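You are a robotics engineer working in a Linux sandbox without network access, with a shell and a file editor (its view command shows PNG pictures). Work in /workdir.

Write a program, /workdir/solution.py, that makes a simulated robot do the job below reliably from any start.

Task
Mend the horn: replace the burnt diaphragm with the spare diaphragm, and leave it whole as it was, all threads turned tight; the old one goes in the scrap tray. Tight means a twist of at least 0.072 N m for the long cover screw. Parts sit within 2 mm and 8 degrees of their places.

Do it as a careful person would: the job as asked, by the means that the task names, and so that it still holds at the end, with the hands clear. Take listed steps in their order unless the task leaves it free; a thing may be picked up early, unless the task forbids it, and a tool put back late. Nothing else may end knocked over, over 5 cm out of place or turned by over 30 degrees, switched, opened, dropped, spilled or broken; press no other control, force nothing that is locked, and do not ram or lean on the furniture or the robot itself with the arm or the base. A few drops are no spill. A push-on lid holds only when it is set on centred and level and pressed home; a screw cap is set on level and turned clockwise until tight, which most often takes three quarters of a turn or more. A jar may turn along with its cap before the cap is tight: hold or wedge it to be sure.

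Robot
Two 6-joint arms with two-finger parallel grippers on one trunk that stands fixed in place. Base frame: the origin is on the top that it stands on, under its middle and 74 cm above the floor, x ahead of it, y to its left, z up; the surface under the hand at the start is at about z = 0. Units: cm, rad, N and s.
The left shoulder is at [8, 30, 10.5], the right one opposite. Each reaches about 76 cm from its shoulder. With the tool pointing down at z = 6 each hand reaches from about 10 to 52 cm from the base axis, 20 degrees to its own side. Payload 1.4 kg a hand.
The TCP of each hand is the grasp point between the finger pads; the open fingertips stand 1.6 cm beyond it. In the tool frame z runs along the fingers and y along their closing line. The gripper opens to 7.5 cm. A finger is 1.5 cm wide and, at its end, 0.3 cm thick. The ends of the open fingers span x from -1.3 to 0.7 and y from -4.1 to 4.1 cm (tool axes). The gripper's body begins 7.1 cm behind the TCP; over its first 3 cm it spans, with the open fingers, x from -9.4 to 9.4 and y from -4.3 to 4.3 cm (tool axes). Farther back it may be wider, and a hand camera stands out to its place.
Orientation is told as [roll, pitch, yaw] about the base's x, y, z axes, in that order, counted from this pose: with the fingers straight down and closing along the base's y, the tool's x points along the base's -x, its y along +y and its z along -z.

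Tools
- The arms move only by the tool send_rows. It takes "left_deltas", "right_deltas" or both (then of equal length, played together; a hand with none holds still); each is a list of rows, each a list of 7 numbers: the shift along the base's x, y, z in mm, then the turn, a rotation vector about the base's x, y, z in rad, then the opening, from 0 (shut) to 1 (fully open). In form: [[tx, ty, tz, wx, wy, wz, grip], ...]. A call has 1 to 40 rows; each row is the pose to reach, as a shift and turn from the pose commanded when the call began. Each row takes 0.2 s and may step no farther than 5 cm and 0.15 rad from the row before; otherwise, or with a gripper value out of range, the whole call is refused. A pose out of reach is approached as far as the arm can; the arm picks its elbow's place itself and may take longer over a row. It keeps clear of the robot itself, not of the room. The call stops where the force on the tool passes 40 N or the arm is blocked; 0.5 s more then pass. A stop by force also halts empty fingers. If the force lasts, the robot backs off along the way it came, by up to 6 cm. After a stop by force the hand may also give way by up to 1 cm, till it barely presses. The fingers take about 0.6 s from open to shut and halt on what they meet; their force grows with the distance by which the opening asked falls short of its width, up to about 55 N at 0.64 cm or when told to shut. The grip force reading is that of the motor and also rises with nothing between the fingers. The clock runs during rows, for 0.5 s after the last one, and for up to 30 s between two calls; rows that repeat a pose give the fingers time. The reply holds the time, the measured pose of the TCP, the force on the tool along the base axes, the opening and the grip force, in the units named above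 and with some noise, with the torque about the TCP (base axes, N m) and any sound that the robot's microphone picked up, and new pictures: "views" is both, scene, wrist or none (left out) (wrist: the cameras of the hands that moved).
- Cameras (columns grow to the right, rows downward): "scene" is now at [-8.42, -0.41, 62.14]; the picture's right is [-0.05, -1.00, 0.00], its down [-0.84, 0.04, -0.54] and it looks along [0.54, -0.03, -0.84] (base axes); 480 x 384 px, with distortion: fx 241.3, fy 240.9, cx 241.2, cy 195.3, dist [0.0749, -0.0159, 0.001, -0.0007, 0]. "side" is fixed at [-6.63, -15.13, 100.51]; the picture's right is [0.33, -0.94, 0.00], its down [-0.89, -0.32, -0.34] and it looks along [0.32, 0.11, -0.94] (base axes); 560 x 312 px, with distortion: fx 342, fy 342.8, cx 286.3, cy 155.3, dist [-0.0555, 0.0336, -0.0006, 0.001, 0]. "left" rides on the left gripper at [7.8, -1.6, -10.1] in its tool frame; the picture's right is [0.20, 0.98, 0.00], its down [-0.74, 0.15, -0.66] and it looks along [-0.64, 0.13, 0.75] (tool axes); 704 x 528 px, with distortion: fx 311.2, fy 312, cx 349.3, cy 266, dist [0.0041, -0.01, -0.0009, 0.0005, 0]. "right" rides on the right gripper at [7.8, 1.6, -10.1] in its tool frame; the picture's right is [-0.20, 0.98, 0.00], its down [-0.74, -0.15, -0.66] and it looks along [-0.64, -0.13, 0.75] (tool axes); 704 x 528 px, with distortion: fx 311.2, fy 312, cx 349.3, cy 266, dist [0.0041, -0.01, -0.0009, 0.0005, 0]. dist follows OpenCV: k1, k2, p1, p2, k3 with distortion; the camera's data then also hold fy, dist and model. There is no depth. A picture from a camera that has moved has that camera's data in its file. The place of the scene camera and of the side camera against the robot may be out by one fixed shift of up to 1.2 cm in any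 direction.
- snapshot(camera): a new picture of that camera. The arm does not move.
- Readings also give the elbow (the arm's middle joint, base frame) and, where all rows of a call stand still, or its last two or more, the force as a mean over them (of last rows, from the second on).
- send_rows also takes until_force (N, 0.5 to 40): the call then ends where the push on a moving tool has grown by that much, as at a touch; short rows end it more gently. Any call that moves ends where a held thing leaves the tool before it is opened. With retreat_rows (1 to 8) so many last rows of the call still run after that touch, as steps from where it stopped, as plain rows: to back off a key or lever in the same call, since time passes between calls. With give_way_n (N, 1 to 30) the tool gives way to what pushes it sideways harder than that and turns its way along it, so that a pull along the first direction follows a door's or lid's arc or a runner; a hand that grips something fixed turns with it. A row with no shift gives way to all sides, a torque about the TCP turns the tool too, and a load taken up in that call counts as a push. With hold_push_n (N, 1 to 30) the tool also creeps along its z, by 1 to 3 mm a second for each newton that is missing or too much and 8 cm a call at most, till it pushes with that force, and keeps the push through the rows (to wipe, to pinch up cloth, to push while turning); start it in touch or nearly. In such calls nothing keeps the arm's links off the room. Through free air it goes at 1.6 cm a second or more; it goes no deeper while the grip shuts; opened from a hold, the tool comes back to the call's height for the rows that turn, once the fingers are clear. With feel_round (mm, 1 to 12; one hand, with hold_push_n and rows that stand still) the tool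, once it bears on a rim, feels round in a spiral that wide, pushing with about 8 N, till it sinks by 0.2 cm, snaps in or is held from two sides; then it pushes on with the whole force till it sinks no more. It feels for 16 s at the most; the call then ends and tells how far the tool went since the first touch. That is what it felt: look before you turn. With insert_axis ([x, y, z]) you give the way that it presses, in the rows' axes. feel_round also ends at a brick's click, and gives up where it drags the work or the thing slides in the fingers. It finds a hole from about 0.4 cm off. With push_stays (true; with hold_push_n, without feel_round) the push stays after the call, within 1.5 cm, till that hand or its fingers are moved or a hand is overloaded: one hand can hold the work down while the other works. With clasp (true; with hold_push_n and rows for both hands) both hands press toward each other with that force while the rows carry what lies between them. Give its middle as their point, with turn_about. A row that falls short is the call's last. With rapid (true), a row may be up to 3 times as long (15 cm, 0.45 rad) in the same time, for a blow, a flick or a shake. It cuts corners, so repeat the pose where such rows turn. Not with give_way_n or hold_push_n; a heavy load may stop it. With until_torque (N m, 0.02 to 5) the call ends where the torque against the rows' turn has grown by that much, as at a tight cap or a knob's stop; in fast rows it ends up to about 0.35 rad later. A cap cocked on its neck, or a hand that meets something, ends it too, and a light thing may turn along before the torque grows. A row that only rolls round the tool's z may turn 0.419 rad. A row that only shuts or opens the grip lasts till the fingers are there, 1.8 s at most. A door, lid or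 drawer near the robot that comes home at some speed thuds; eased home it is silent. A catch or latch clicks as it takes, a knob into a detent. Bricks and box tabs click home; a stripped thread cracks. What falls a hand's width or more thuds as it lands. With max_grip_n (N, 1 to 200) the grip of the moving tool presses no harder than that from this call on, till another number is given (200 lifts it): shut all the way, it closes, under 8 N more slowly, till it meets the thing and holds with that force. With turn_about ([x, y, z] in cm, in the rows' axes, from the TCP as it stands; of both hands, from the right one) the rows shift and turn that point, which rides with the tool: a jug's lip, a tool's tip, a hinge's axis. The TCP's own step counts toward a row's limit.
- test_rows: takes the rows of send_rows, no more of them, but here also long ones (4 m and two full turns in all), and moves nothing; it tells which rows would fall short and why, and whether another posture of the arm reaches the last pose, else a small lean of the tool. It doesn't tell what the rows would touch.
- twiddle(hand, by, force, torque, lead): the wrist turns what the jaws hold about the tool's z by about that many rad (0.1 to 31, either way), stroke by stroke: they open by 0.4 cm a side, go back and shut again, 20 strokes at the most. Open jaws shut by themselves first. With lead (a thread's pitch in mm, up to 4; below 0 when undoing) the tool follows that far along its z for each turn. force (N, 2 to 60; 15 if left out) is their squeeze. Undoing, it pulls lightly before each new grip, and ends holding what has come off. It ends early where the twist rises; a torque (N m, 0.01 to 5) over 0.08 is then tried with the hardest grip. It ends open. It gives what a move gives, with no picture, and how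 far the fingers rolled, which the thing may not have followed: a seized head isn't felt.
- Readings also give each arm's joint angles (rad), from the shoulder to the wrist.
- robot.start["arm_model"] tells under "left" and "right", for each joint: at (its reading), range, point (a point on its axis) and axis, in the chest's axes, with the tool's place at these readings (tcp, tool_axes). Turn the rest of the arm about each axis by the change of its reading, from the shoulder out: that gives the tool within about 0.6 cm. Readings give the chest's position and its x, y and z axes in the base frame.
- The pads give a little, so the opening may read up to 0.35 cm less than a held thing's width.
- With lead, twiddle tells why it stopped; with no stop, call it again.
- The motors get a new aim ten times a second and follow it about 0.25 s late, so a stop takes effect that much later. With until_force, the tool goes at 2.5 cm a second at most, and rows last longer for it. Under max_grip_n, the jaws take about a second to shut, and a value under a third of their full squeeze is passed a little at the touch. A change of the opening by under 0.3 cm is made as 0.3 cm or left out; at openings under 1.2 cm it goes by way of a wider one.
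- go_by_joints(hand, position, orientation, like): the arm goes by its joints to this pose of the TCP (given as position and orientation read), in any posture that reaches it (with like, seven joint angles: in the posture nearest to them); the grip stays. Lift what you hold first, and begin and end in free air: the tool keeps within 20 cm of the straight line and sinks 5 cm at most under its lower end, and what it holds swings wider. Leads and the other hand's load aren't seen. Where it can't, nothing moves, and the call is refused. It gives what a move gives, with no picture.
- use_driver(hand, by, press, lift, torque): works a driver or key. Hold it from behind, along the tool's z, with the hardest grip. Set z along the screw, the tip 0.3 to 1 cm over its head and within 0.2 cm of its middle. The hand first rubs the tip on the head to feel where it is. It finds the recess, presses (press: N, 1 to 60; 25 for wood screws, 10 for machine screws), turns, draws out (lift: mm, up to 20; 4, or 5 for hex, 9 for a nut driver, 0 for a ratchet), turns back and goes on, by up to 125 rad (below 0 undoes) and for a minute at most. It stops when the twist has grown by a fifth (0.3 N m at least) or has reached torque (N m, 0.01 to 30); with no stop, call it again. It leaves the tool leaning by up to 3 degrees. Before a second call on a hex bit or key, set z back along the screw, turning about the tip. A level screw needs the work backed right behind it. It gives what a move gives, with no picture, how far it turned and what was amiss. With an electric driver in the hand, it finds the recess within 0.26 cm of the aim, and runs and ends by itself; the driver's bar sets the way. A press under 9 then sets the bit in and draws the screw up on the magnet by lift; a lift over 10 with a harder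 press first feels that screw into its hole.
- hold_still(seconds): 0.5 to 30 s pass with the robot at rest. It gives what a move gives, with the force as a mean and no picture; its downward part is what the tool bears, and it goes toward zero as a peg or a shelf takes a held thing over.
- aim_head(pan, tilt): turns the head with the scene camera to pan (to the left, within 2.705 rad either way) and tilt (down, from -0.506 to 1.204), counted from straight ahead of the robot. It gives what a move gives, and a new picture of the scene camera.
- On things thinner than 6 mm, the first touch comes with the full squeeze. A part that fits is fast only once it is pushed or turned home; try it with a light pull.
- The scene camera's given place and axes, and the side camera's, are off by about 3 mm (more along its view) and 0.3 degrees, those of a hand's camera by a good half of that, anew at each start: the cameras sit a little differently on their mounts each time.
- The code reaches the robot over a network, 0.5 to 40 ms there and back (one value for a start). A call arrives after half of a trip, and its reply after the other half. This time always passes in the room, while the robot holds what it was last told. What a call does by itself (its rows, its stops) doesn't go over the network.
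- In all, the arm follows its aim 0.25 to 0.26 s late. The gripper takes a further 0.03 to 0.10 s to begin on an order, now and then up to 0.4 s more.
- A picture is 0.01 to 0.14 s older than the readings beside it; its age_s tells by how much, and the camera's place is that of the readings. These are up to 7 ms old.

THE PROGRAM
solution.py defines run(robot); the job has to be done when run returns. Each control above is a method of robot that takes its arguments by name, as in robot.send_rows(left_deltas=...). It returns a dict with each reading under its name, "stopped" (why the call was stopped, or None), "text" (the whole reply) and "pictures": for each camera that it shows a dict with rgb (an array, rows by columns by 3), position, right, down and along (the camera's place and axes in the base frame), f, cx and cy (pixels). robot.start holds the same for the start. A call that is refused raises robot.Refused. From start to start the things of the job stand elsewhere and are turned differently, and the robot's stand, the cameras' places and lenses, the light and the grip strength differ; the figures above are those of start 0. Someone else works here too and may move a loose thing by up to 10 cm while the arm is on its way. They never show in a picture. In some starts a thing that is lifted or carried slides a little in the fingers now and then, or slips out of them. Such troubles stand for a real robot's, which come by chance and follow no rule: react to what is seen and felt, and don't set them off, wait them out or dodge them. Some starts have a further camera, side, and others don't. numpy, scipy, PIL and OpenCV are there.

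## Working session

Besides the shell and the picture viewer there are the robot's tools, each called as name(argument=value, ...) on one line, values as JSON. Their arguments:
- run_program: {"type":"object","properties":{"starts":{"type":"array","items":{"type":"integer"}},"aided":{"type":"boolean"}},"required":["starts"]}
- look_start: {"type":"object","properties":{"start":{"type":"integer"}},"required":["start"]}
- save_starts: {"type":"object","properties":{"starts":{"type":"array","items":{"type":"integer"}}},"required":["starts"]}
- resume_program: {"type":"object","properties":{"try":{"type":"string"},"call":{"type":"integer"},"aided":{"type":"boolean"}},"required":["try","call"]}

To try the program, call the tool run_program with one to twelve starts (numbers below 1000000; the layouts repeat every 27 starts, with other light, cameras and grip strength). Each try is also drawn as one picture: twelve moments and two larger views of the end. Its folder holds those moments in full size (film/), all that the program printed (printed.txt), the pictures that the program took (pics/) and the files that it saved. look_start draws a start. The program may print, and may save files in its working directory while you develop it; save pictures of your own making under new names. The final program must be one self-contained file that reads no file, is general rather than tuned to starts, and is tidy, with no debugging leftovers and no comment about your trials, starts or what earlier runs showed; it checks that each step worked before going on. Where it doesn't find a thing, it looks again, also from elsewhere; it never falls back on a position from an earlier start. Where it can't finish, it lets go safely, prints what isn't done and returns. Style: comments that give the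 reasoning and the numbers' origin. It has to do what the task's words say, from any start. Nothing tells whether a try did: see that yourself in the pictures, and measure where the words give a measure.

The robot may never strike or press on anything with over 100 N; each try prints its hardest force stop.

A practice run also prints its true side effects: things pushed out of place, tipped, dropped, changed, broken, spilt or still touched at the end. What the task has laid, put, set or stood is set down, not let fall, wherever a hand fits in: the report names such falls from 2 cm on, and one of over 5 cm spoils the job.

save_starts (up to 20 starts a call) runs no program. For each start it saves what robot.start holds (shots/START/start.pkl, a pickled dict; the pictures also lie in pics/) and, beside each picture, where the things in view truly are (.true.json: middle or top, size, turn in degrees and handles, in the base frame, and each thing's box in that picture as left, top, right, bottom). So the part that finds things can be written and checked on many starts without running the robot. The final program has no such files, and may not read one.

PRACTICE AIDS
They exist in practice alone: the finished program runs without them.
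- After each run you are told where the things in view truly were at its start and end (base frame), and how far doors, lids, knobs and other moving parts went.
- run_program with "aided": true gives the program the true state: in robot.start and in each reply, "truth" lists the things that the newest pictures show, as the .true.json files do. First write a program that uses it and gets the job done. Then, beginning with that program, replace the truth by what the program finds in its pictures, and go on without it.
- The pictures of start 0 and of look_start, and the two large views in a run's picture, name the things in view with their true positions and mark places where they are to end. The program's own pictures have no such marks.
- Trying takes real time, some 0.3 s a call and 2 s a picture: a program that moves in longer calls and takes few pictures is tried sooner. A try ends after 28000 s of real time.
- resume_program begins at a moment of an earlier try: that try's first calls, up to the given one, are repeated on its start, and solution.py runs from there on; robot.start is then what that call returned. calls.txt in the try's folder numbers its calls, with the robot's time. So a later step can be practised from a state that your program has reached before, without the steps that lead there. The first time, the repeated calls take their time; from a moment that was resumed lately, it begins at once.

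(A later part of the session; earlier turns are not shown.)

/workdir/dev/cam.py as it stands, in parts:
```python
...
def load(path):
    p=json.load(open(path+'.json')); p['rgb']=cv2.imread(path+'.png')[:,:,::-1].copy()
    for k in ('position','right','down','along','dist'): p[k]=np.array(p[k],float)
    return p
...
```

```bash
cd /workdir && cat src/g_job.py src/h_run.py dev/dry.py dev/build.py dev/t14.py
```

```text
# ---------------------------------------------------------------- the driver and the job

# The hand holds the driver upright by its body, leaning by 45 degrees so as to reach high enough.
HOLD = hand_pose([.7, 0, 16.4], 0, np.pi / 4)
WEIGHT = 3.1                # of the driver, from the wrist's force reading
TIGHT, LOOSE = 10.7, 11.1   # the height of a screw's head in either state
RECESS = .3                 # how far the tip sinks into a head


class Job(Fitter):
    """The steps of the repair. The right hand works the driver while the left hand's camera watches."""

    def upright_at(self, tip, yaw):
        """The right hand's pose that has the driver upright with its tip there."""
        return upright(tip, yaw) @ inv(self.driver.local)

    def holster_yaw(self, height):
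        """The driver's turn with its tip at that height in the block: up high the hand can't turn far."""
        bearing = self.right.bearing(self.hole())
        swing = wrap(yaw_of(self.block.pose @ self.stood) - bearing)
        return bearing + np.interp(height, (1, 7), (swing, np.clip(swing, -.35, .35)))

    def hole(self):
        return apply(self.block.pose, STAND)

    def take_driver(self):
        arm, driver = self.right, self.driver
        self.stand_back(self.left)
        for _ in range(3):
            self.inspect(arm, self.block)
            self.travel(arm, driver.pose @ shift(x=-9) @ HOLD)
            for back in (4, 0, None):
                if driver not in self.see(arm, self.block, driver):
                    break
                if back is not None:
                    arm.go(driver.pose @ shift(x=-back) @ HOLD)
            else:
                arm.settle(driver.pose @ HOLD, (.15, .15, .15), .02)
                arm.grip(0, max_grip_n=200)
                if abs(arm.width - 4.16) < .3:
                    break
                arm.grip(7.5)
            arm.go(driver.pose @ shift(x=-9) @ HOLD)
        else:
            raise GiveUp('the driver could not be gripped')
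        self.stood = driver.local
        self.take(arm, driver)
        self.see(arm, driver, self.block)
        place = driver.pose[:2, 3]
        arm.forces['weight'] = (apply(driver.local, 15.5 * UP), WEIGHT * UP)
        for height in (2, 4, 6.3, 9.5):
            arm.go(self.upright_at([*place, height], self.holster_yaw(height)), pace=1)
            if height == 6.3:
                self.mouth = arm.q, driver.local, self.block.pose
        self.see(arm, driver)

    def over_screw(self, k, height, offset=(0, 0)):
        tip = apply(self.horn.pose, [*BOLTS[k] + offset, height])
        return self.upright_at(tip, self.right.bearing(tip))

    def tip_from(self, k):
        """Where the driver's tip is: sideways from screw k, and over the table."""
        return apply(inv(self.horn.pose), self.driver.pose[:3, 3]) - [*BOLTS[k], 0]

    def watchpoints(self, k):
        """Two readings of the left arm, the nearer first, that show screw k from well apart."""
        middle, points = apply(self.horn.pose, [*BOLTS[k] / 2, 0]), []
        for swings in ((.35, .2, 0), (-.7, -.55, -.4)):
            for back, swing in itertools.product((14, 17), swings):
                q = self.left.reach(upright(middle, self.left.bearing(middle) + swing) @ hand_pose([-back, 0, 17], 0, np.pi / 4))
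                if q is not None and self.room(self.left, [q])[0] > 3:
                    points.append(q)
                    break
        return sorted(points, key=lambda q: abs(q - self.left.q).max())

    def watch(self):
        """Refine the horn's and the driver's poses by the left hand's camera; False if either is missed."""
        view = self.picture(self.left)
        return self.fit(view, self.left, self.horn) and (
            self.fit(view, self.left, self.driver) or self.fit(view, self.left, self.driver, np.repeat([.6, .04], 3)))

    def press(self, anchor, *forces):
        """Bear down with each force in turn, by aims that lead the readings anchor by the joints' give."""
        arm, aims = self.right, []
        for force in forces:
            arm.forces['press'] = (self.driver.local[:3, 3], -force * UP)
            aims.append(anchor + arm.trim + arm.strain(anchor))
        arm.send(aims)
        # The friction takes a varying part of the force, and so the give varies.
        arm.loosen(.0015)

    def aim_driver(self, k, height, offset):
        """Bring the tip to that height over screw k; False if the horn or the driver isn't seen."""
        arm = self.right
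        self.travel(arm, self.over_screw(k, 12.8))
        self.driver.loosen([.1, .02, .1, .003, .015, .003], arm.pose @ shift(*PINCH))
        self.see(arm, self.driver)
        for number, q in enumerate(self.watchpoints(k)):
            self.travel(self.left, q)
            if not self.watch():
                return False
            if number == 0:
                arm.go(self.over_screw(k, height + .2, offset), pace=.8)
        for _ in range(3):
            arm.settle(self.over_screw(k, height, offset), (.05, .05, .25), .025, self.driver.local[:3, 3])
            if not self.watch():
                return False
            if np.linalg.norm(self.tip_from(k)[:2] - offset) < .08:
                break
        return True

    def run_driver(self, k, before):
        """Sink the tip into screw k, whose head is at height before, and press till the motor has done.

        Gives the tip's height at the end, or None if it didn't get into the recess or stay there.
        """
        arm, tip = self.right, self.driver.local[:3, 3]
        arm.dip(before - RECESS - .05 - self.tip_from(k)[2], tip)
        anchor, height = arm.q, None
        self.press(anchor, 2, 4, 4)
        if self.watch() and self.tip_from(k)[2] < before - RECESS / 2 and np.linalg.norm(self.tip_from(k)[:2]) < .25:
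            # The motor starts at about 8 N and needs some 3 s for the screw's 4 mm of thread.
            start = self.driver.pose[:3, 3]
            for force in (6, 8, 10, 12, 14, 14, 14, 14, 14):
                self.press(anchor, force, force)
                if np.linalg.norm((self.driver.pose[:3, 3] - start) * [1, 1, .5]) > .6:
                    break
            else:
                self.press(anchor, 10, 7, 5, 5)
                if self.watch() and np.linalg.norm(self.tip_from(k)[:2]) < .25:
                    height = self.tip_from(k)[2]
        self.press(anchor, 3, 0, 0)
        arm.dip(12.3 - self.tip_from(k)[2], tip)
        return height

    def drive(self, k, before, after):
        """Run screw k from one height of its head to the other."""
        for offset in ((0, 0), (0, 0), (.12, 0), (-.06, .1), (-.06, -.1), (0, 0)):
            if not self.aim_driver(k, LOOSE + .35, offset):
                self.park_driver()
                self.inspect(self.left, self.horn)
                continue
            height = self.run_driver(k, before)
            if height is not None and abs(height + RECESS - after) < .2:
                return
        raise GiveUp(f'screw {k + 1} could not be turned')

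    def drive_all(self, before, after):
        self.inspect(self.left, self.horn)
        self.travel(self.left, self.watchpoints(0)[0])
        for k in (2, 0, 1):
            self.drive(k, before, after)
        self.park_driver()

    def park_driver(self):
        self.travel(self.right, self.upright_at([25, -33, 14], -.15))

    def drives_in(self):
        """Whether the way bar's green end is pushed in, which leaves the red end standing out."""
        view = self.picture(self.right)
        label, shares = labels(view), []
        for colour, side in (('green', 1), ('red', -1)):
            end = [[-.4, side * y, BAR + z] for y in (2.35, 2.55, 2.75) for z in (-.25, 0, .25)]
            u, v = view.pixel(apply(inv(view.pose) @ self.driver.pose, end)).round().astype(int).T
            shares.append(np.mean(label[v.clip(0, len(label) - 1), u] == list(MATERIALS).index(colour)))
        return shares[1] > shares[0]

    def reverse_driver(self):
        """Push the way bar's green end in with the shut fingers of the left hand."""
        left, driver = self.left, self.driver

        def poke(y):
            return driver.pose @ hand_pose([0, y, BAR - .1], -np.pi / 2, 1.3) @ shift(z=-1.9)

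        # Here, above everything on the table, the bar points at the left arm and both arms have room.
        self.stand_back(left)
        self.travel(self.right, self.upright_at([26, -14, 15], .45))
        for _ in range(4):
            self.see(self.right, driver)
            if self.drives_in():
                break
            self.travel(left, poke(12))
            left.grip(7.5)
            self.see(left, driver)
            left.grip(0, max_grip_n=20)
            left.go(poke(5))
            self.see(left, driver)
            left.settle(poke(4), (.15, .15, .15), .04, 1.9 * UP)
            # The soft arms give by about 2 cm before the bar snaps over.
            away = poke(12)
            for pose in [poke(y) for y in np.arange(3.2, -.5, -.6)]:
                left.go(pose, pace=.5)
                if 'click' in left.reply['text']:
                    break
            left.go(away)
            left.trim[:] = 0
        else:
            raise GiveUp('the driver could not be set to drive in')
        left.grip(7.5)
        self.park_driver()

    def return_driver(self):
        """Stand the driver in its hole again, feeling for the hole with the tip."""
        arm, driver = self.right, self.driver
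        self.stand_back(self.left)
        self.inspect(arm, self.block)
        self.see(arm, driver)
        # Going back to the readings at which the tip left the hole cancels the arm's errors.
        q, local, block = self.mouth
        moved = np.linalg.norm(self.hole() - apply(block, STAND)) > 1
        place = (self.hole() if moved else apply(arm.truly(q)[0], local[:3, 3]))[:2]
        self.travel(arm, self.upright_at([*place, 9.5], self.holster_yaw(9.5)))
        # The hole takes a tip that is 3 mm off, so tries 4 mm apart leave no gaps.
        offsets = [(0, 0)] + [(r * np.cos(a), r * np.sin(a)) for r, n in ((.4, 6), (.8, 12))
                              for a in np.linspace(0, 2 * np.pi, n, endpoint=False)]
        for offset in offsets:
            tip = driver.local[:3, 3]
            arm.settle(arm.above(self.upright_at([*place + offset, 6.8], self.holster_yaw(7)), .9, tip), (.1, .1, .25), .025, tip)
            arm.dip(5.6 - driver.pose[2, 3], tip)
            if driver.pose[2, 3] < 6.2:
                break
            arm.dip(7.8 - driver.pose[2, 3], tip)
        else:
            raise GiveUp('the hole in the tool block was not found')
        place = driver.pose[:2, 3]
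        for height in (4, 2.3, 1):
            arm.go(self.upright_at([*place, height], self.holster_yaw(height)), pace=.8)
        arm.dip(STAND[2] - .15 - driver.pose[2, 3], tip)
        if driver.pose[2, 3] > 2:
            raise GiveUp('the driver does not go down into its hole')
        away = driver.pose @ shift(x=-9) @ HOLD
        arm.held, arm.forces = None, {}
        driver.hand_to(self.block)
        arm.opening = 1.
        arm.send([arm.q + arm.trim] * 5)
        arm.go(away)

    def open_horn(self):
        self.persist(self.cover, self.park_part)
        for part in (self.ring, self.burnt):
            part.put(shift(z=PARTS[part.name].seat), [.1, .1, .02, .003, .003, .03], self.horn)

    def clear_hands(self):
        for arm in self.arms:
            self.travel(arm, arm.folded(0))

    def steps(self):
        return [
            ('find the things', self.survey),
            ('lay the spare diaphragm ready', lambda: self.persist(self.spare, self.make_ready)),
            ('take the driver', self.take_driver),
            ('undo the cover screws', lambda: self.drive_all(TIGHT, LOOSE)),
            ('take off the cover', self.open_horn),
            ('take out the ring', lambda: self.persist(self.ring, self.park_part)),
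            ('lay the burnt diaphragm in the scrap tray', lambda: self.persist(self.burnt, self.scrap)),
            ('put in the spare diaphragm', lambda: self.persist(self.spare, self.install)),
            ('put in the ring', lambda: self.persist(self.ring, self.install)),
            ('put on the cover', lambda: self.persist(self.cover, self.install)),
            ('set the driver to drive in', self.reverse_driver),
            ('tighten the cover screws', lambda: self.drive_all(LOOSE, TIGHT)),
            ('put the driver back', self.return_driver),
            ('take the hands away', self.clear_hands)]


def run(robot):
    job = Job(robot)
    steps = job.steps()
    for number, (_, step) in enumerate(steps):
        try:
            step()
        except (GiveUp, robot.Refused) as trouble:
            print(f'Stopped: {trouble}. Not done:', '; '.join(name for name, _ in steps[number:]))
            return
# dry run of the planning with ideal joints and perfect sight
import lib
from lib import *
from t22 import true_poses
Arm.PLAY=np.zeros(6); Arm.STIFFNESS=np.ones(6)*1e12
def send(a,aims,**o):
    a.rows=getattr(a,'rows',0)+len(aims); a.q=np.array(aims[-1]); a.aim=a.q.copy(); a.reply={'stopped':None,'text':'click'}
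    a.width=a.opening*7.5
    if a.opening==0:
        P=apply(a.pose,PINCH)
        for t in JOB.known():
            if t.name in PARTS and np.linalg.norm(P-apply(t.pose,PARTS[t.name].grip*UP))<.2: a.width=PARTS[t.name].width
        if np.linalg.norm(a.pose[:3,3]-apply(JOB.driver.pose,[.7,0,16.4]))<.5: a.width=4.16
    return True
Arm.send=send
class Dry(Job):
    def picture(s,arm): return None
    def overview(s):
        for arm in s.arms: s.travel(arm,arm.folded(-.8*arm.mirror))
    def fit(s,*a,**k): return True
    def search(s,v,t):
        if not t.found:
            if t.name not in s.T: return False
            t.put(s.T[t.name],np.zeros(6))
        return True
    def drives_in(s): s.n=getattr(s,'n',0)+1; return s.n>1
    def run_driver(s,k,before): return (LOOSE if before==TIGHT else TIGHT)-RECESS
    def pick(s,arm,part,grip):
        P=part.pose@grip; s.notes.append('%s:%s h%.1f t%.1f sp%.1f'%(arm.side[0],part.name[:5],wrap(np.arctan2(-P[0,1],P[1,1])-arm.bearing(P[:3,3])),np.arccos(-P[2,2]),s.space(arm,part,P)) if part.holder is None else '')
        return Job.pick(s,arm,part,grip)
    def set_down(s,arm,place): s.notes.append('>(%.0f,%.0f)'%tuple(place[:2,3])); Job.set_down(s,arm,place)
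    def viewpoints(s,arm,thing):
        v=list(itertools.islice(Job.viewpoints(s,arm,thing),2))
        if len(v)<2: s.notes.append('[%d views %s %s]'%(len(v),arm.side[0],thing.name))
        return v
    def watchpoints(s,k):
        v=Job.watchpoints(s,k)
        if len(v)<2: s.notes.append('[%d watch %d]'%(len(v),k))
        return v
for s in map(int,sys.argv[1:]):
    st=pickle.load(open(f'/workdir/shots/{s}/start.pkl','rb')); JOB=j=Dry(Fake(st)); j.T=true_poses(s); j.notes=[]; t0=time.time()
    if 'bottle' not in j.T: j.T['bottle']=j.T['horn']@shift(-14.5,-28)
    for name,step in j.steps():
        try: step()
        except GiveUp as e:
            import traceback
            j.notes.append('FAIL %s: %s %s'%(name,e,[f.name for f in traceback.extract_tb(e.__traceback__)][1:])); break
    print(s,'%.0fs rows %d'%(time.time()-t0,j.left.rows+j.right.rows),' '.join(n for n in j.notes if n),flush=True)
import glob,sys
def text(parts='abcdefgh'):
    return ''.join(open(f).read() for f in sorted(glob.glob('/workdir/src/[%s]_*.py'%parts)))
if __name__=='__main__':
    open('/workdir/solution.py','w').write(text())
import json,glob,numpy as np,cv2
M=np.full((5*400,6*330,3),255,np.uint8)
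for s in range(27):
    T={}
    for f in glob.glob(f'shots/{s}/pics/*.true.json'):
        for t in json.load(open(f))['things']: T[t['name']]=t
    g=lambda n:T.get(n,{})
    c=lambda n:np.array(g(n).get('centre',[np.nan]*3))
    sp=c('spare diaphragm')
    print(s,'H',c('speaker horn')[:2],'spare',sp,g('spare diaphragm').get('yaw'),g('spare diaphragm').get('tilt'),'rR %.0f rL %.0f'%(np.hypot(*(sp[:2]-[6,-30])),np.hypot(*(sp[:2]-[6,30]))),'drv',c('electric cross screwdriver')[:2],g('tool block').get('yaw'),'leaf',c('leaflet')[:2],g('leaflet').get('yaw'),'pad',c('pink packing pad')[:2]-c('speaker horn')[:2])
    ox,oy=s%6*330,s//6*400
    P=lambda p:(int(ox+150-p[1]*2.8),int(oy+280-p[0]*2.8))
    for n,t in T.items():
        if 'size' in t and 'centre' in t:
            a=np.radians(t['yaw']); R=np.array([[np.cos(a),-np.sin(a)],[np.sin(a),np.cos(a)]]); h=np.array(t['size'][:2])/2
            pts=np.array([P(R@(h*k)+t['centre'][:2]) for k in ([1,1],[1,-1],[-1,-1],[-1,1])])
            col={'spare':(0,0,255),'speak':(0,0,0),'scrap':(0,0,150),'pink ':(200,100,255),'elect':(0,160,0),'tool ':(0,120,180),'spiri':(255,0,0)}.get(n[:5],(130,130,130))
            cv2.polylines(M,[pts],True,col,2 if n[:5]=='spare' else 1)
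    for y in (30,-30): cv2.circle(M,P((6,y)),8,(0,0,0),1)
    cv2.circle(M,P((0,0)),12,(0,0,0),1); cv2.putText(M,str(s),(ox+5,oy+90),0,.7,(0,0,0),2)
M=np.vstack([M[k*400+60:k*400+310] for k in range(5)])
cv2.imwrite('v/a.png',M)
```

```bash
cd /workdir && python dev/t14.py && cat dev/lib.py dev/t22.py dev/exj.py dev/steps.py; cat shots/0/pics/000_scene.true.json | head -c 3500
```

```text
0 H [ 37.8 -10. ] spare [ 18.2 -11.6   0.8] 173.0 0 rR 22 rL 43 drv [ 43.6 -43.1] -13.0 leaf [ 58.5 -14.1] -89.0 pad [ -9.5 -18. ]
1 H [32.8 -5. ] spare [18.3 -1.4  0.8] -55.0 0 rR 31 rL 34 drv [ 36.2 -36.3] -37.0 leaf [55.  -6.4] -89.0 pad [ -9.5 -18. ]
2 H [ 37.8 -10. ] spare [ 28.2 -25.3   1.4] 131.0 14 rR 23 rL 60 drv [ 41.5 -44.6] -13.0 leaf [ 60.9 -10.5] -90.0 pad [ -4.9 -16. ]
3 H [ 32.8 -15. ] spare [ 44.2 -12.4   0.8] 105.0 0 rR 42 rL 57 drv [ 35.5 -44.8] 4.0 leaf [ 61.4 -22.2] -88.0 pad [ -9.5 -18. ]
4 H [ 27.8 -15. ] spare [ 14.6 -21.    0.8] 101.0 0 rR 12 rL 52 drv [ 33.9 -44.6] -4.0 leaf [ 51.2 -16.9] -97.0 pad [ -9.5 -18. ]
5 H [ 37.8 -10. ] spare [ 40.4 -26.7   0.8] 146.0 0 rR 35 rL 66 drv [ 32.9 -41.1] 13.0 leaf [ 63.5 -15.4] -95.0 pad [ -9.5 -18. ]
6 H [ 37.8 -10. ] spare [25.5 -8.3  0.8] 79.0 0 rR 29 rL 43 drv [ 42.8 -36.5] 26.0 leaf [66.8 -1.6] -91.0 pad [ -9.5 -18. ]
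7 H [ 37.8 -10. ] spare [ 21.9 -14.8   1.3] -164.0 11 rR 22 rL 48 drv [ 44.3 -40.4] 1.0 leaf [ 62.8 -12.4] -99.0 pad [-18.5 -10.4]
8 H [ 32.8 -10. ] spare [ 13.  -17.1   0.8] 150.0 0 rR 15 rL 48 drv [ 38.1 -38.2] -3.0 leaf [56.2 -8.6] -96.0 pad [ -9.5 -18. ]
9 H [ 27.8 -10. ] spare [ 40.1 -13.5   0.8] -74.0 0 rR 38 rL 55 drv [nan nan] -29.0 leaf [ 57.  -12.4] -87.0 pad [ -9.5 -18. ]
10 H [ 32.8 -15. ] spare [47.8 -8.3  0.8] 86.0 0 rR 47 rL 57 drv [ 37.6 -39.7] 15.0 leaf [ 63.2 -15. ] -90.0 pad [ -9.5 -18. ]
11 H [32.8  5. ] spare [ 20.1 -10.7   1.6] -167.0 0 rR 24 rL 43 drv [ 40.6 -24.3] -12.0 leaf [57.8 13.8] -83.0 pad [-15.3 -17.4]
12 H [32.8  5. ] spare [15.5  0.4  0.8] 167.0 0 rR 32 rL 31 drv [ 37.8 -27.7] -19.0 leaf [56.9  3.8] -105.0 pad [ -9.5 -18. ]
13 H [32.8  5. ] spare [44.2 11.7  0.8] -68.0 0 rR 57 rL 42 drv [ 37.3 -20.7] -31.0 leaf [60.5  7.9] -91.0 pad [ -9.5 -18. ]
14 H [32.8 -5. ] spare [ 34.8 -19.6   0.8] 153.0 0 rR 31 rL 57 drv [ 38.7 -37.1] -24.0 leaf [58.5 -2.3] -92.0 pad [ -9.5 -18. ]
15 H [32.8 -5. ] spare [ 37.9 -20.8   0.8] -3.0 0 rR 33 rL 60 drv [ 31.9 -34.9] 7.0 leaf [ 58.5 -14.3] -87.0 pad [ -9.5 -18. ]
16 H [ 37.8 -10. ] spare [ 35.8 -28.8   0.8] 104.0 0 rR 30 rL 66 drv [ 36.7 -47. ] 10.0 leaf [65.6 -8.9] -97.0 pad [ -9.5 -18. ]
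17 H [ 32.8 -15. ] spare [ 37.7 -33.1   0.8] 106.0 0 rR 32 rL 71 drv [ 34.3 -46.9] 18.0 leaf [ 62.2 -20.2] -89.0 pad [ -9.5 -18. ]
18 H [32.8 -5. ] spare [ 16.3 -18.8   1.6] -102.0 0 rR 15 rL 50 drv [ 39.5 -38. ] -22.0 leaf [57.8  2.1] -82.0 pad [-18.  -10.7]
19 H [ 37.8 -10. ] spare [ 17.8 -15.3   0.8] 49.0 0 rR 19 rL 47 drv [ 39.5 -47.3] 13.0 leaf [60.5 -3.6] -83.0 pad [ -9.5 -18. ]
20 H [ 27.8 -10. ] spare [ 28.4 -26.1   1.6] -121.0 0 rR 23 rL 60 drv [ 32.6 -42. ] -29.0 leaf [52.2 -7.2] -81.0 pad [  1.9 -18.4]
21 H [ 37.8 -10. ] spare [ 19.5 -12.7   0.8] -147.0 0 rR 22 rL 45 drv [ 41.6 -33.4] -20.0 leaf [ 68.2 -10. ] -90.0 pad [ -9.5 -18. ]
22 H [ 37.8 -10. ] spare [ 41.1 -32.    0.8] 137.0 0 rR 35 rL 71 drv [ 36.8 -43.2] -21.0 leaf [61.5 -4.3] -95.0 pad [ -9.5 -18. ]
23 H [32.8 -5. ] spare [13.4 -6.5  1.4] 23.0 13 rR 25 rL 37 drv [ 33.8 -39.7] -20.0 leaf [58.1  8.6] -91.0 pad [-14.9  -4. ]
24 H [ 32.8 -15. ] spare [ 19.6 -21.6   0.8] -9.0 0 rR 16 rL 53 drv [ 31.9 -47.9] -9.0 leaf [ 55.4 -14.4] -97.0 pad [ -9.5 -18. ]
25 H [ 37.8 -10. ] spare [ 24.2 -13.8   0.8] 41.0 0 rR 24 rL 47 drv [ 37.4 -48.1] 24.0 leaf [ 64.  -19.6] -92.0 pad [ -9.5 -18. ]
26 H [32.8 -5. ] spare [ 19.4 -14.2   0.8] -134.0 0 rR 21 rL 46 drv [ 32.7 -40. ] 2.0 leaf [57.7 -7.3] -74.0 pad [ -9.5 -18. ]
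import sys,glob,pickle,time,os,json
sys.path.insert(0,'/workdir/dev')
for _f in sorted(glob.glob('/workdir/src/[a-h]_*.py')): exec(compile(open(_f).read(),_f,'exec'))
np.set_printoptions(suppress=True,precision=2,linewidth=190)
def draw(v,Fs,sc=2,pad=25,flip=True):
    im=cv2.resize(np.clip(v.rgb[:,:,::-1]*np.where(v.hidden,.7,1.25)[...,None],0,255).astype(np.uint8),None,fx=sc,fy=sc,interpolation=cv2.INTER_CUBIC)
    al=[]
    for F in (Fs if isinstance(Fs,list) else [Fs]):
        if not hasattr(F,'points'): continue
        uv=v.pixel(apply(F.pose,F.points)); al.append(uv)
        for p,g in zip(uv,F.good): cv2.circle(im,tuple(np.round(((p+.5)*sc-.5)*16).astype(int)),14,(0,255,0) if g else (0,0,255),-1,cv2.LINE_AA,4)
    if al:
        uv=np.vstack(al); lo=np.maximum((uv.min(0)-pad)*sc,0).astype(int); hi=((uv.max(0)+pad)*sc).astype(int)
        if (hi>lo+4).all() and lo[0]<im.shape[1] and lo[1]<im.shape[0]: im=im[lo[1]:hi[1],lo[0]:hi[0]]
    return np.ascontiguousarray(im[::-1,::-1] if flip else im)
def sheet(ims,path,cols=4,size=480,labels=None):
    rows=(len(ims)+cols-1)//cols; M=np.zeros((rows*size,cols*size,3),np.uint8)
    for k,i in enumerate(ims):
        s=size/max(i.shape[:2]); i=cv2.resize(i,None,fx=s,fy=s,interpolation=cv2.INTER_AREA if s<1 else cv2.INTER_CUBIC)[:size,:size].copy()
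        if labels: cv2.putText(i,str(labels[k]),(3,14),0,.5,(0,255,255),1)
        M[k//cols*size:k//cols*size+i.shape[0],k%cols*size:k%cols*size+i.shape[1]]=i
    cv2.imwrite(path,M)
def cov(t,r): return np.diag(np.r_[[t]*3,[r]*3]**2)
def calib(V,Ts,fn,p0,sig,rounds=5,others=None,doubts=None):
    """bundle adjust model parameters; Ts = first guesses of the model in each camera"""
    from scipy.spatial import cKDTree
    names=list(p0); p=dict(p0); G=list(Ts); others=others or [()]*len(V); doubts=doubts or [cov(.5,.05)]*len(V)
    for it in range(rounds):
        F=[Fit(v,fn(p),g,d,o,start=None if it==0 else T) for v,T,g,o,d in zip(V,Ts,G,others,doubts)]; Ts=[f.pose for f in F]
        s=np.array([sig.get(n,sig['*']) for n in names]); H=np.diag(1/s**2); b=np.array([p0[n]-p[n] for n in names])/s**2
        for v,T,g,o,d in zip(V,Ts,G,others,doubts):
            E=Edges(v,fn(p),T,o)
            if len(E.points)<12: continue
            reach=[7,5,4,3,2.5,2.5,2.5,2.5][min(it,7)]
            aims,tr=match(v,E.pixels,E.normals,E.weights,reach,E.shiny); px,J=pixel_slopes(v,T,E.points,E.normals); r=((aims-px)*E.normals).sum(1)
            w=tr/(1+(3*r/reach)**2)**2/.5**2; A=[]
            base=np.vstack([x.outline(inv(T)[:3,3]) for x in fn(p)])
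            for n in names:
                q=dict(p); q[n]+=.01; rows=np.vstack([x.outline(inv(T)[:3,3]) for x in fn(q)])
                if len(rows)!=len(base): q[n]-=.02; rows=np.vstack([x.outline(inv(T)[:3,3]) for x in fn(q)])
                i=cKDTree(base[:,:3]).query(E.points)[1] if len(rows)==len(base) else cKDTree(rows[:,:3]).query(E.points)[1]
                dd=rows[i,:3]-E.points; dd-=rows[i,3:]*(dd*rows[i,3:]).sum(1)[:,None]
                A.append((J[:,:3]*dd).sum(1)/(q[n]-p[n]))
            A=np.array(A).T; K=np.linalg.inv(d); Hp=np.linalg.inv(J.T*w@J+K); B=A.T*w@J
            H+=A.T*w@A-B@Hp@B.T; b+=A.T@(w*r)-B@Hp@(J.T@(w*r)+K@gap(T,g))
        for n,x in zip(names,np.linalg.solve(H,b)): p[n]+=x
        print(it,{n:round(float(p[n]),2) for n in names},[round(float(f.share),2) for f in F])
    print('sd',dict(zip(names,np.sqrt(np.diag(np.linalg.inv(H))).round(3).tolist())))
    return p,[Fit(v,fn(p),g,d,o,start=T) for v,T,g,o,d in zip(V,Ts,G,others,doubts)]
class Fake:
    def __init__(s,start): s.start=start
def truth(L,name): return [t for t in L.get('truth',[]) if t['name'].startswith(name)]
def show_truth(L,*names):
    for t in L.get('truth',[]):
        if any(n in t['name'] for n in names): print('   T',{k:v for k,v in t.items() if k not in('box','moves','shut_open','size')})
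def brief(o,side='right'): print('REPLY',' | '.join(l for l in o['text'].split('\n') if not l.startswith(('left_' if side=='right' else 'right_','chest','head',side+'_elbow',side+' joints'))))
# finder on start scene pictures
from exj import *
NM={'speaker horn':'horn','tool block':'tool block','scrap tray':'scrap tray','screw block':'screw block','pink packing pad':'pad','spirit bottle':'bottle','spare diaphragm':'spare diaphragm'}
def true_poses(s):
    T={}
    for f in glob.glob(f'/workdir/shots/{s}/pics/*.true.json')+glob.glob(f'/workdir/shots/{(s+27)%54}/pics/*.true.json'):
        for t in json.load(open(f))['things']:
            if t['name'] in NM and NM[t['name']] not in T: T[NM[t['name']]]=upright([*t['centre'][:2],t['foot_top_z'][0]],np.radians(t['yaw']+(0 if t['name']=='tool block' else 90)))
    return T
if __name__=='__main__':
  for s in map(int,sys.argv[1:]):
    st=pickle.load(open(f'/workdir/shots/{s}/start.pkl','rb')); T=true_poses(s); j=Job(Fake(st))
    j.cover.put(shift(z=PLATE),np.zeros(6),j.horn); j.driver.put(shift(*STAND),np.zeros(6),j.block)
    v=View(st['pictures']['scene'])
    for a in j.arms: hide_spheres(v,a.spheres(a.q,a.hand(),True))
    out=[]; t0=time.time()
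    for n in NM.values():
        t=j.things[n]
        if j.search(v,t) and n in T: g=gap(T[n],t.pose); out.append('%s %.1f/%d'%(n[:6],np.linalg.norm(g[:2]),g[5]*57))
        else: out.append(n[:6]+' ----' if not t.found else n[:6]+' ??')
    print(s,' | '.join(out),'%.1fs'%(time.time()-t0))
    if s==0: cv2.imwrite('/workdir/v/a.png',draw(v,[],flip=False))
from lib import *
class Rec:
    """robot proxy that logs replies with pictures"""
    def __init__(s,r): s.r=r; s.start=r.start; s.Refused=r.Refused; s.log=[]; s.last=r.start; s.n=0
    def __getattr__(s,k):
        if k.startswith('__') or k=='r': raise AttributeError(k)
        f=getattr(s.r,k)
        def g(**kw):
            o=f(**kw); s.last={**s.last,**o}; s.n+=1
            if o.get('stopped'): print('STOPPED',k,o['stopped'])
            for l in o['text'].split('\n'):
                if 'out of reach' in l: print('SHORT',l)
            return o
        return g
def finger_hulls(w):
    out=[]
    for s in (1,-1):
        out.append(np.array([[.7,s*w/2,2],[.7,s*(w/2+.3),2],[-.8,s*w/2,1.8],[-.8,s*(w/2+.3),1.8],[.7,s*w/2,-7],[.7,s*(w/2+2.5),-7],[.7,s*(w/2+2.5),-5],[-8.5,s*w/2,-6],[-8.5,s*(w/2+2.5),-7]]))
    out.append(np.array(list(itertools.product((-9.4,1),(-4.4,4.4),(-7,-12)))))
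    return out
_send=Arm.send
def _logged(self,aims,**o):
    q0,a0=self.q.copy(),self.aim.copy(); r=_send(self,aims,**o); free=0
    with open('sends.jsonl','a') as f: f.write(json.dumps(dict(side=self.side,free=free,q0=q0.tolist(),a0=a0.tolist(),aims=np.array(aims).tolist(),q=self.q.tolist(),strain=self.strain(self.q).tolist(),trim=self.trim.tolist(),t=self.reply['t'],F=self.reply[self.side+'_ft_force'],w=self.width))+'\n')
    return r
Arm.send=_logged
class J:
    def __init__(s,robot,state=None):
        s.robot=Rec(robot); s.pics=[]; s.k=0
        if state:
            s.__dict__.update(pickle.load(open(state,'rb')))
            for a in s.arms.values(): a.robot=s.robot
            return
        s.B=Belief(); s.arms={h:Arm(s.robot,s.B,h) for h in ('left','right')}; s.things={}
    def thing(s,name,solids,pose,spread,holder=None):
        t=s.things[name]=Thing(s.B,name,solids); t.put(pose,spread,holder); return t
    def save(s,name):
        for a in s.arms.values(): a.robot=None
        pickle.dump(dict(B=s.B,arms=s.arms,things=s.things),open(name,'wb')); print('saved',name,'t',s.robot.last['t'],'calls',s.robot.n)
        for a in s.arms.values(): a.robot=s.robot
    def see(s,a,*names,need=.5):
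        v=a.view(); Fs=[]; o=[b for b in s.arms.values() if b is not a][0]
        m=np.zeros(v.hidden.shape,np.uint8)
        for P in finger_hulls(o.width):
            C=apply(inv(v.pose)@o.pose,P)
            if C[:,2].min()>3: cv2.fillConvexPoly(m,cv2.convexHull(v.pixel(C).round().astype(np.int32)),1)
        v.hidden|=cv2.dilate(m,np.ones((9,9)))>0
        for n in names:
            t=s.things[n]; cam=inv(a.pose@a.mount); G=t.slopes()-carried(a.pose,t.pose)@a.slopes(); D=G@s.B.cov@G.T+cov(.02,.002)
            guess=cam@t.pose; F=Fit(v,t.solids,guess,D,[(x.solids,cam@x.pose) for x in s.things.values() if x is not t and x.local is not None])
            print(' see',s.k,a.side,n,'share %.2f n %d'%(F.share,F.count),'step',gap(guess,F.pose)*[10,10,10,57,57,57],'sd',np.sqrt(np.diag(D))*[10,10,10,57,57,57])
            if F.share>need: s.B.update(G,D,gap(guess,F.pose),F.doubt)
            Fs.append(F)
        cv2.imwrite('fit%02d.png'%s.k,draw(v,Fs,sc=1.5,pad=60))
        cam=inv(a.pose@a.mount)
        pickle.dump(dict(rgb=s.robot.last['pictures'][a.side]['rgb'],pic={k:x for k,x in s.robot.last['pictures'][a.side].items() if k!='rgb'},hidden=v.hidden,cam=inv(cam),poses={n:cam@t.pose for n,t in s.things.items() if t.local is not None},truth=s.robot.last.get('truth'),side=a.side,width=a.width,mount=a.mount),open('view%02d.pkl'%s.k,'wb'))
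        s.k+=1; return Fs
    def where(s,a,tag='',goal=None):
        L=s.robot.last; e='' if goal is None else 'miss %s'%(np.r_[10*(a.pose[:3,3]-goal[:3,3]),57*rotvec(a.pose[:3,:3]@goal[:3,:3].T)])
        print(tag,a.side,'t',L['t'],'n',s.robot.n,a.pose[:3,3],e,'lead',(a.lead()*1e3).round(),'trim',(a.trim*1e3).round(),'F',L[a.side+'_ft_force'],'w',a.width)
def load_view(f):
    d=pickle.load(open(f,'rb')); v=View({**d['pic'],'rgb':d['rgb']}); v.hidden=d['hidden']; v.d=d; return v
from exj import *
t45=np.radians(45)
def sounds(o): return [l for l in o['text'].split('\n') if not l.startswith(('left','right','chest','head','t:'))]
class S(J):
    def setup(j):
        j.R,j.L=j.arms['right'],j.arms['left']
        for k,t in j.things.items(): setattr(j,k,t); t.solids=globals().get(k.upper(),t.solids)
    def tip(j,tag='',k=None,snap=True):
        R,drv=j.R,j.driver; o=R.reply
        if snap: j.robot.snapshot(camera='left')
        S=j.robot.last; t=truth(S,'electric cross screwdriver shaft'); s=truth(S,'long cover')
        if k is not None: s=[x for x in s if np.linalg.norm(x['centre'][:2]-apply(j.horn.pose,[*BOLTS[k],0])[:2])<2]
        print(tag,'t',o['t'],'TIP',drv.pose[:3,3],drv.pose[:2,2]*57,'true',t and (t[0]['pivot'],t[0]['now']),'screw',[(x['centre'],x['yaw']) for x in s],'F',o['right_ft_force'],o['right_ft_torque'],sounds(o))
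    def above(j,k,z):
        p=apply(j.horn.pose,[*BOLTS[k],z]); d=p[:2]-j.R.points[0,:2]
        return upright(p,np.arctan2(d[1],d[0]))@inv(j.driver.local)
    def watch(j,k,az):
        p=apply(j.horn.pose,[*BOLTS[k]/2,0]); j.L.go(hand_pose(p+[-16*np.cos(az),-16*np.sin(az),17],az,t45)); j.see(j.L,'horn','cover','driver')
    def press(j,F,rows=3,q=None):
        R=j.R; R.forces['press']=(j.driver.local[:3,3],-UP*F); q=R.q if q is None else q
        R.send([q+R.trim+R.strain(q)]*rows)
    def off(j,k): return (j.driver.pose[:3,3]-apply(j.horn.pose,[*BOLTS[k],0]))
    def screw(j,k,azs,top=10.7,secs=5,bias=(0,0),F1=14):
        R,drv=j.R,j.driver; tip=drv.local[:3,3]
        R.go(shift(z=13.2-drv.pose[2,3])@R.pose,j.above(k,13.2),j.above(k,top+.7),pace=1)
        for az in azs: j.watch(k,az)
        print(R.settle(shift(*bias)@j.above(k,top+.6),drv.local[:3,3],within=(.05,.05,.3),turn=.025)); j.tip('over',k)
        R.dip(top-.35-drv.pose[2,3],tip); j.tip('dip',k); print('off',j.off(k))
        q=R.q.copy(); p0=drv.pose[:3,3]
        for F in (3,6,8,10,12)+(F1,)*secs:
            j.press(F,2,q); j.tip(F,k); d=drv.pose[:3,3]-p0
            if np.linalg.norm(d[:2])>.55 or d[2]<-.8: print('SLIP'); break
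        aims=[]
        for F in (8,4,0): R.forces['press']=(tip,-UP*F); aims.append(q+R.trim+R.strain(q))
        R.send(aims); j.tip('eased',k)
        R.dip(11.8-drv.pose[2,3],tip); j.tip('up',k)
        out=np.r_[BOLTS[k]/4.1,0]; R.go(shift(*out)@R.pose,pace=.4); j.tip('aside',k)
    def pinch(j,p,heading,tilt): return hand_pose(p,heading,tilt)@shift(z=-1.2)
    def tr(j,*names):
        for t in j.robot.last.get('truth',[]):
            if any(n in t['name'] for n in names): print('   T',t['name'],t.get('centre'),t.get('yaw'),t.get('tilt'),t.get('foot_top_z'),t.get('size'))
{"time_s": 0.0, "things": [{"name": "spare diaphragm", "centre": [18.2, -11.6, 0.8], "size": [7.0, 5.4, 1.6], "yaw": 173.0, "tilt": 0, "foot_top_z": [0.0, 1.6], "box": [266, 220, 287, 245]}, {"name": "blue driver cover", "centre": [38.2, -10.0, 9.8], "size": [8.6, 8.7, 4.0], "yaw": -90.0, "tilt": 0, "foot_top_z": [7.8, 11.8], "box": [251, 142, 282, 170]}, {"name": "scrap", "top": [38.8, 18.0, 0.4], "size": [12.4, 12.4], "yaw": -90.0}, {"name": "way bar (green end pushed in: it drives in; red: o", "centre": [43.6, -42.7, 10.8], "moves": "slides", "axis": [-0.23, -0.97, 0.01], "now": -0.5, "shut_open": [-0.5, 0.5], "box": [366, 130, 374, 135]}, {"name": "electric cross screwdriver", "centre": [43.6, -43.1, 15.9], "size": [4.2, 4.2, 13.4], "yaw": -13.0, "tilt": 1, "foot_top_z": [9.2, 22.6], "box": [372, 99, 388, 138]}, {"name": "electric cross screwdriver shaft", "centre": [43.5, -43.2, 5.5], "moves": "turns", "axis": [0.01, 0.01, 1.0], "pivot": [43.4, -43.2, 0.6], "now": 0.1, "shut_open": [0.0, 360.0]}, {"name": "scrap tray", "centre": [38.8, 18.0, 1.5], "size": [13.0, 13.0, 3.0], "yaw": -90.0, "tilt": 0, "foot_top_z": [0.0, 3.0], "box": [147, 154, 196, 194]}, {"name": "pink packing pad", "centre":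 [28.3, -28.0, 0.4], "size": [8.0, 8.0, 0.8], "yaw": -90.0, "tilt": 0, "foot_top_z": [0.0, 0.8], "box": [311, 186, 345, 211]}, {"name": "tool block", "centre": [47.6, -44.2, 3.5], "size": [19.0, 7.0, 7.0], "yaw": -13.0, "tilt": 0, "foot_top_z": [0.0, 7.0], "box": [349, 112, 380, 172]}, {"name": "cross screwdriver", "centre": [51.6, -45.1, 10.1], "size": [3.2, 2.8, 19.0], "yaw": -13.0, "tilt": 1, "foot_top_z": [0.6, 19.6], "box": [368, 86, 392, 125]}, {"name": "spirit bottle", "centre": [23.3, -38.0, 4.1], "size": [3.4, 3.4, 8.2], "yaw": -91.0, "tilt": 0, "foot_top_z": [0.0, 8.2], "box": [360, 198, 372, 217]}, {"name": "speaker horn", "centre": [37.8, -10.0, 4.2], "size": [16.0, 12.0, 8.3], "yaw": -90.0, "tilt": 0, "foot_top_z": [0.0, 8.3], "box": [237, 150, 291, 192]}, {"name": "leaflet", "centre": [58.5, -14.1, 13.3], "size": [42.0, 19.3, 26.5], "yaw": -89.0, "tilt": 0, "foot_top_z": [0.0, 26.5], "box": [201, 39, 340, 152]}, {"name": "screw block", "centre": [26.8, 6.0, 1.3], "size": [9.6, 4.0, 2.6], "yaw": -90.0, "tilt": 0, "foot_top_z": [0.0, 2.6], "box": [194, 197, 229, 215]}]}
```

View /workdir/start0/pics/000_scene.png

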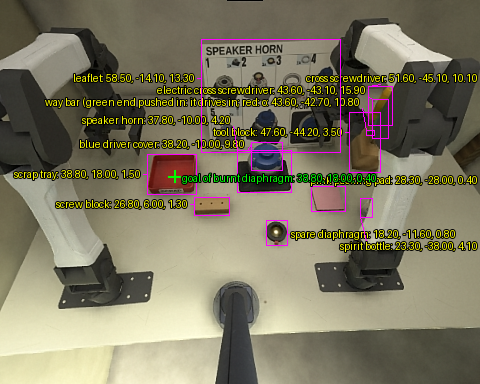

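View /workdir/v/a.png

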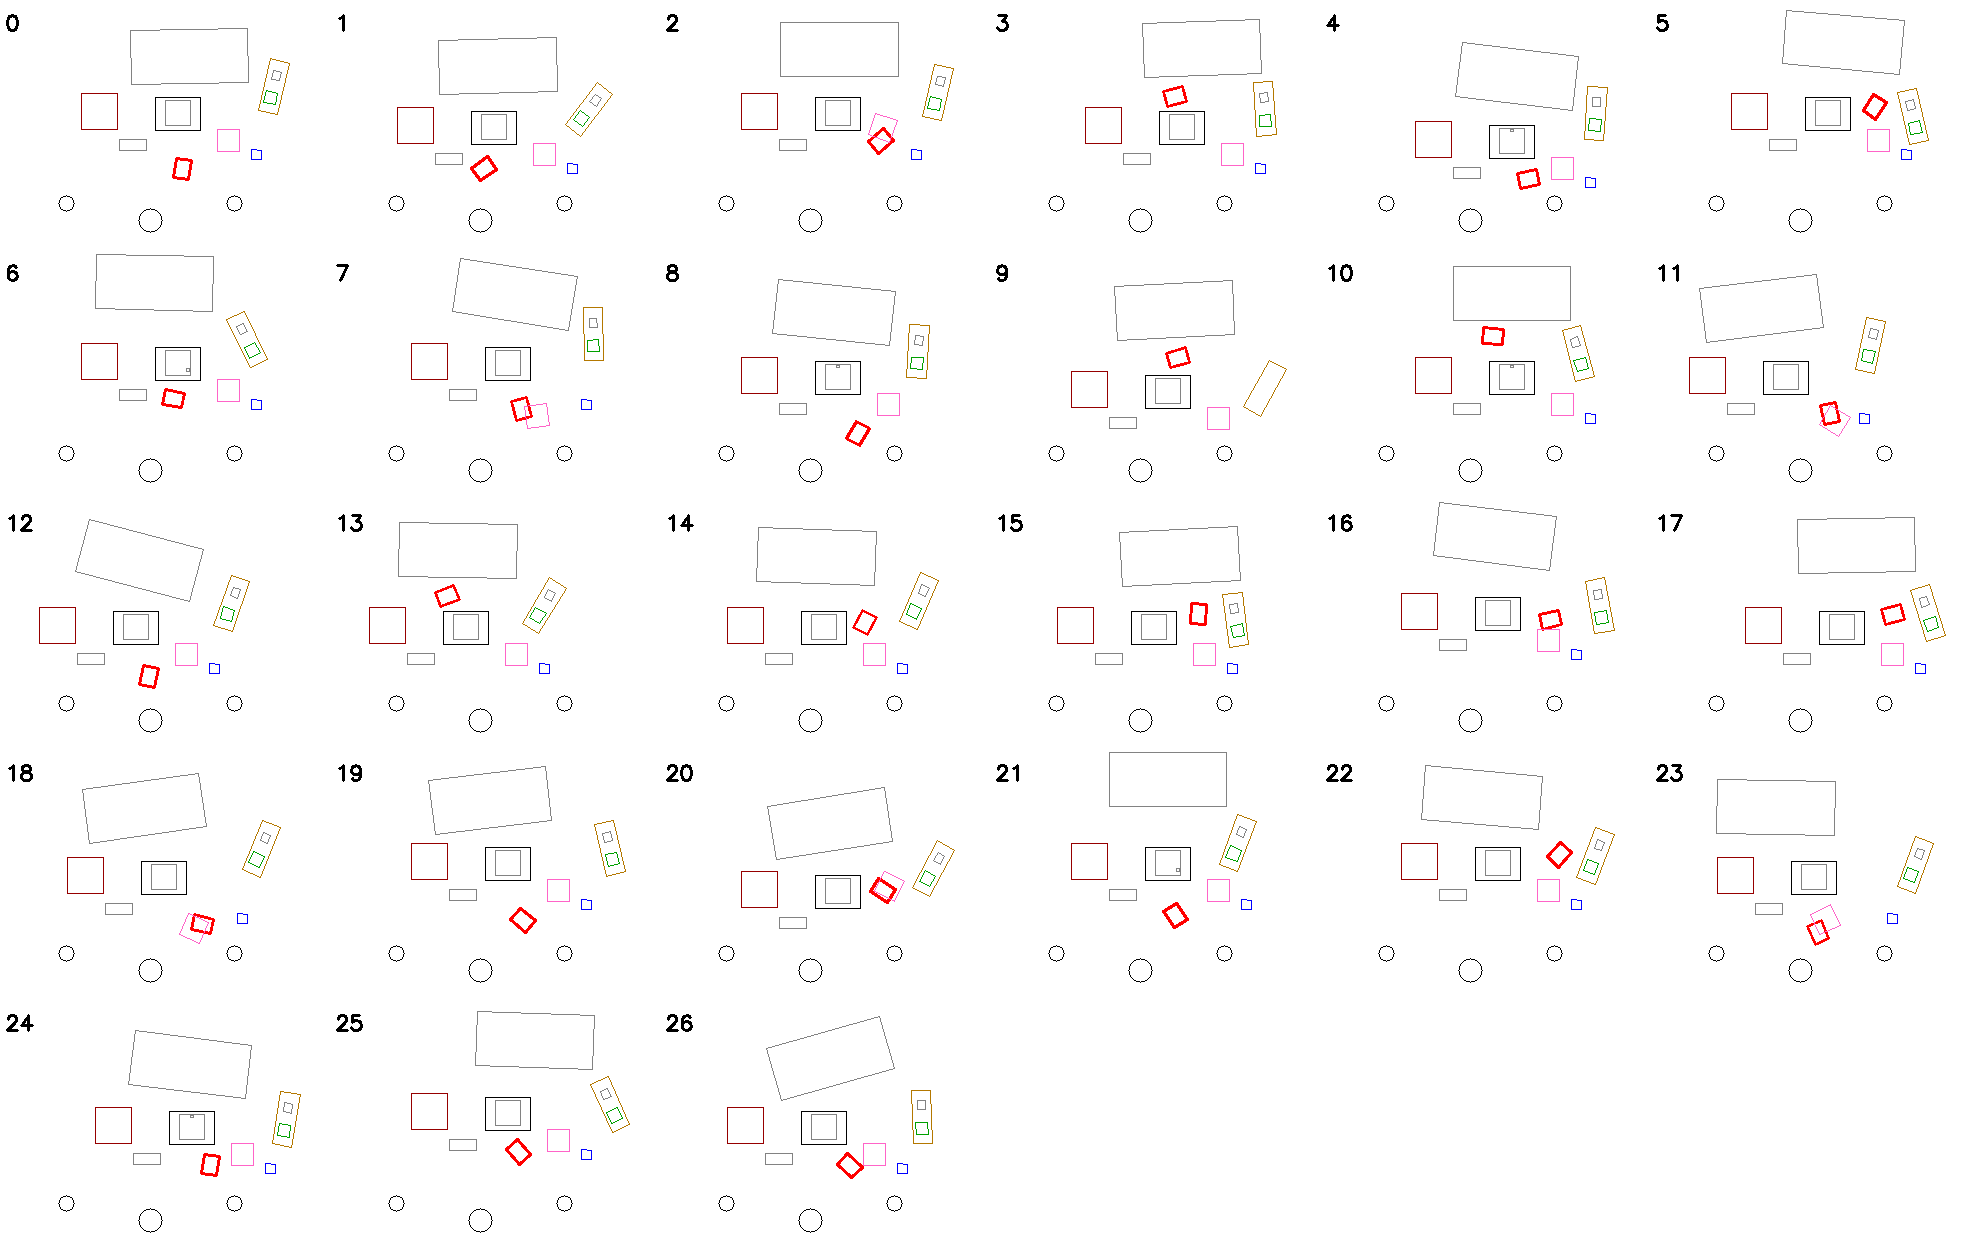

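```bash
cd /workdir && python - <<'E'
import pickle,json
st=pickle.load(open('shots/0/start.pkl','rb'))
print(json.dumps(st['arm_model']['left']))
print(st.keys())
print(st['text'][:3000])
E
ls runs; cat runs/022*/calls.txt | tail -5
```

```text
{"at": [0.0096, 0.44052, 0.00017, 1.33657, 1.38073, 1.56242, 0.00995], "range": [[-2.58309, 3.01942], [-1.53589, 2.05949], [0.0, 0.0], [0.03491, 3.05433], [-1.53589, 1.53589], [0.03491, 3.10669], [-2.05949, 2.05949]], "point": [[6.0, 30.0, -4.09], [8.0, 29.98, 0.0], [8.0, 29.98, 0.0], [19.26, 29.87, 23.88], [44.47, 29.63, 24.74], [48.3, 29.59, 17.27], [44.29, 29.6, 13.81]], "axis": [[0.0, 0.0, -1.0], [0.0097, 1.0, 0.0], [0.0, 0.0, 0.0], [0.0097, 1.0, 0.0], [0.0097, 1.0, 0.0], [0.9998, -0.0097, -0.0163], [0.0164, 0.0082, 0.9998]], "slides": [false, false, false, false, false, false, false], "tcp": [39.68, 29.49, 0.78], "tool_axes": [[-0.9999, -0.0003, 0.0164], [-0.0004, 1.0, -0.0082], [-0.0164, -0.0082, -0.9998]]}
dict_keys(['stopped', 'text', 't', 'left_position', 'left_orientation', 'left_ft_force', 'left_ft_torque', 'left_gripper_width', 'left_finger_force', 'left_joint angles', 'left_elbow', 'right_position', 'right_orientation', 'right_ft_force', 'right_ft_torque', 'right_gripper_width', 'right_finger_force', 'right_joint angles', 'right_elbow', 'chest position', 'chest axes', 'head pan, tilt', 'pictures', 'arm_model'])
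t: 0.0
left_position: [39.7, 29.49, 11.27]
left_orientation: [-0.009, 0.016, 0.0]
left_ft_force: [0.1, -0.1, -0.2]
left_ft_torque: [0.0, 0.01, 0.01]
left_gripper_width: 7.51
left_finger_force: 0.0
left_joint angles: [0.01, 0.44, 0.0, 1.337, 1.381, 1.562, 0.01]
left_elbow: [19.3, 29.89, 34.39]
right_position: [39.9, -29.5, 11.82]
right_orientation: [0.009, 0.024, 0.0]
right_ft_force: [-0.1, 0.0, -0.3]
right_ft_torque: [0.01, 0.03, -0.01]
right_gripper_width: 7.51
right_finger_force: 0.1
right_joint angles: [0.01, 0.461, 0.0, 1.288, 1.419, 1.562, 0.009]
right_elbow: [19.73, -29.91, 34.2]
chest position: [0.0, 0.01, 10.5]
chest axes: [[1.0, 0.0, 0.0], [0.0, 1.0, 0.0], [0.0, 0.0, 1.0]]
head pan, tilt: [-0.054, 1.002]
003_start0
004_start0
005_start0
006_start0
007_start0
008_start0
009_start0
010_start0
011_start0
012_start0
013_start0
014_start0
015_start0
016_start0
017_start0
018_start0
019_start0
020_start0
021_start0
022_start0
322 343.8 s send_rows
323 346.4 s send_rows
324 347.1 s send_rows
325 349.8 s send_rows
326 350.5 s send_rows
```

```bash
cd /workdir && python - <<'E'
import cv2,glob,numpy as np,pickle
ims=[]
for s in (3,9,10,13):
    for c in ('scene','left'):
        f=glob.glob(f'shots/{s}/pics/*{c}.png')[0]; im=cv2.imread(f)
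        if c=='scene': im=cv2.resize(im[0:260,80:420],None,fx=2,fy=2,interpolation=cv2.INTER_CUBIC)
        else: continue
        ims.append(im)
cv2.imwrite('v/a.png',np.vstack([np.hstack(ims[:2]),np.hstack(ims[2:])]))
st=pickle.load(open('shots/0/start.pkl','rb')); print(st['arm_model']['right'])
E
```

```text
{'at': [0.0096, 0.45989, 0.0, 1.28805, 1.41825, 1.56172, 0.00942], 'range': [[-2.58309, 3.01942], [-1.53589, 2.05949], [0.0, 0.0], [0.03491, 3.05433], [-1.53589, 1.53589], [0.03491, 3.10669], [-2.05949, 2.05949]], 'point': [[6.0, -30.0, -4.09], [8.0, -29.98, 0.0], [8.0, -29.98, 0.0], [19.72, -29.86, 23.66], [44.89, -29.62, 25.25], [48.66, -29.59, 17.75], [44.62, -29.59, 14.32]], 'axis': [[0.0, 0.0, 1.0], [-0.0097, 1.0, 0.0], [0.0, 0.0, 0.0], [-0.0097, 1.0, 0.0], [-0.0097, 1.0, 0.0], [-0.9997, -0.0097, 0.0247], [-0.0248, 0.0089, -0.9997]], 'slides': [False, False, False, False, False, False, False], 'tcp': [39.9, -29.48, 1.33], 'tool_axes': [[-0.9997, -0.0002, 0.0248], [0.0001, 1.0, 0.0089], [-0.0248, 0.0089, -0.9997]]}
```

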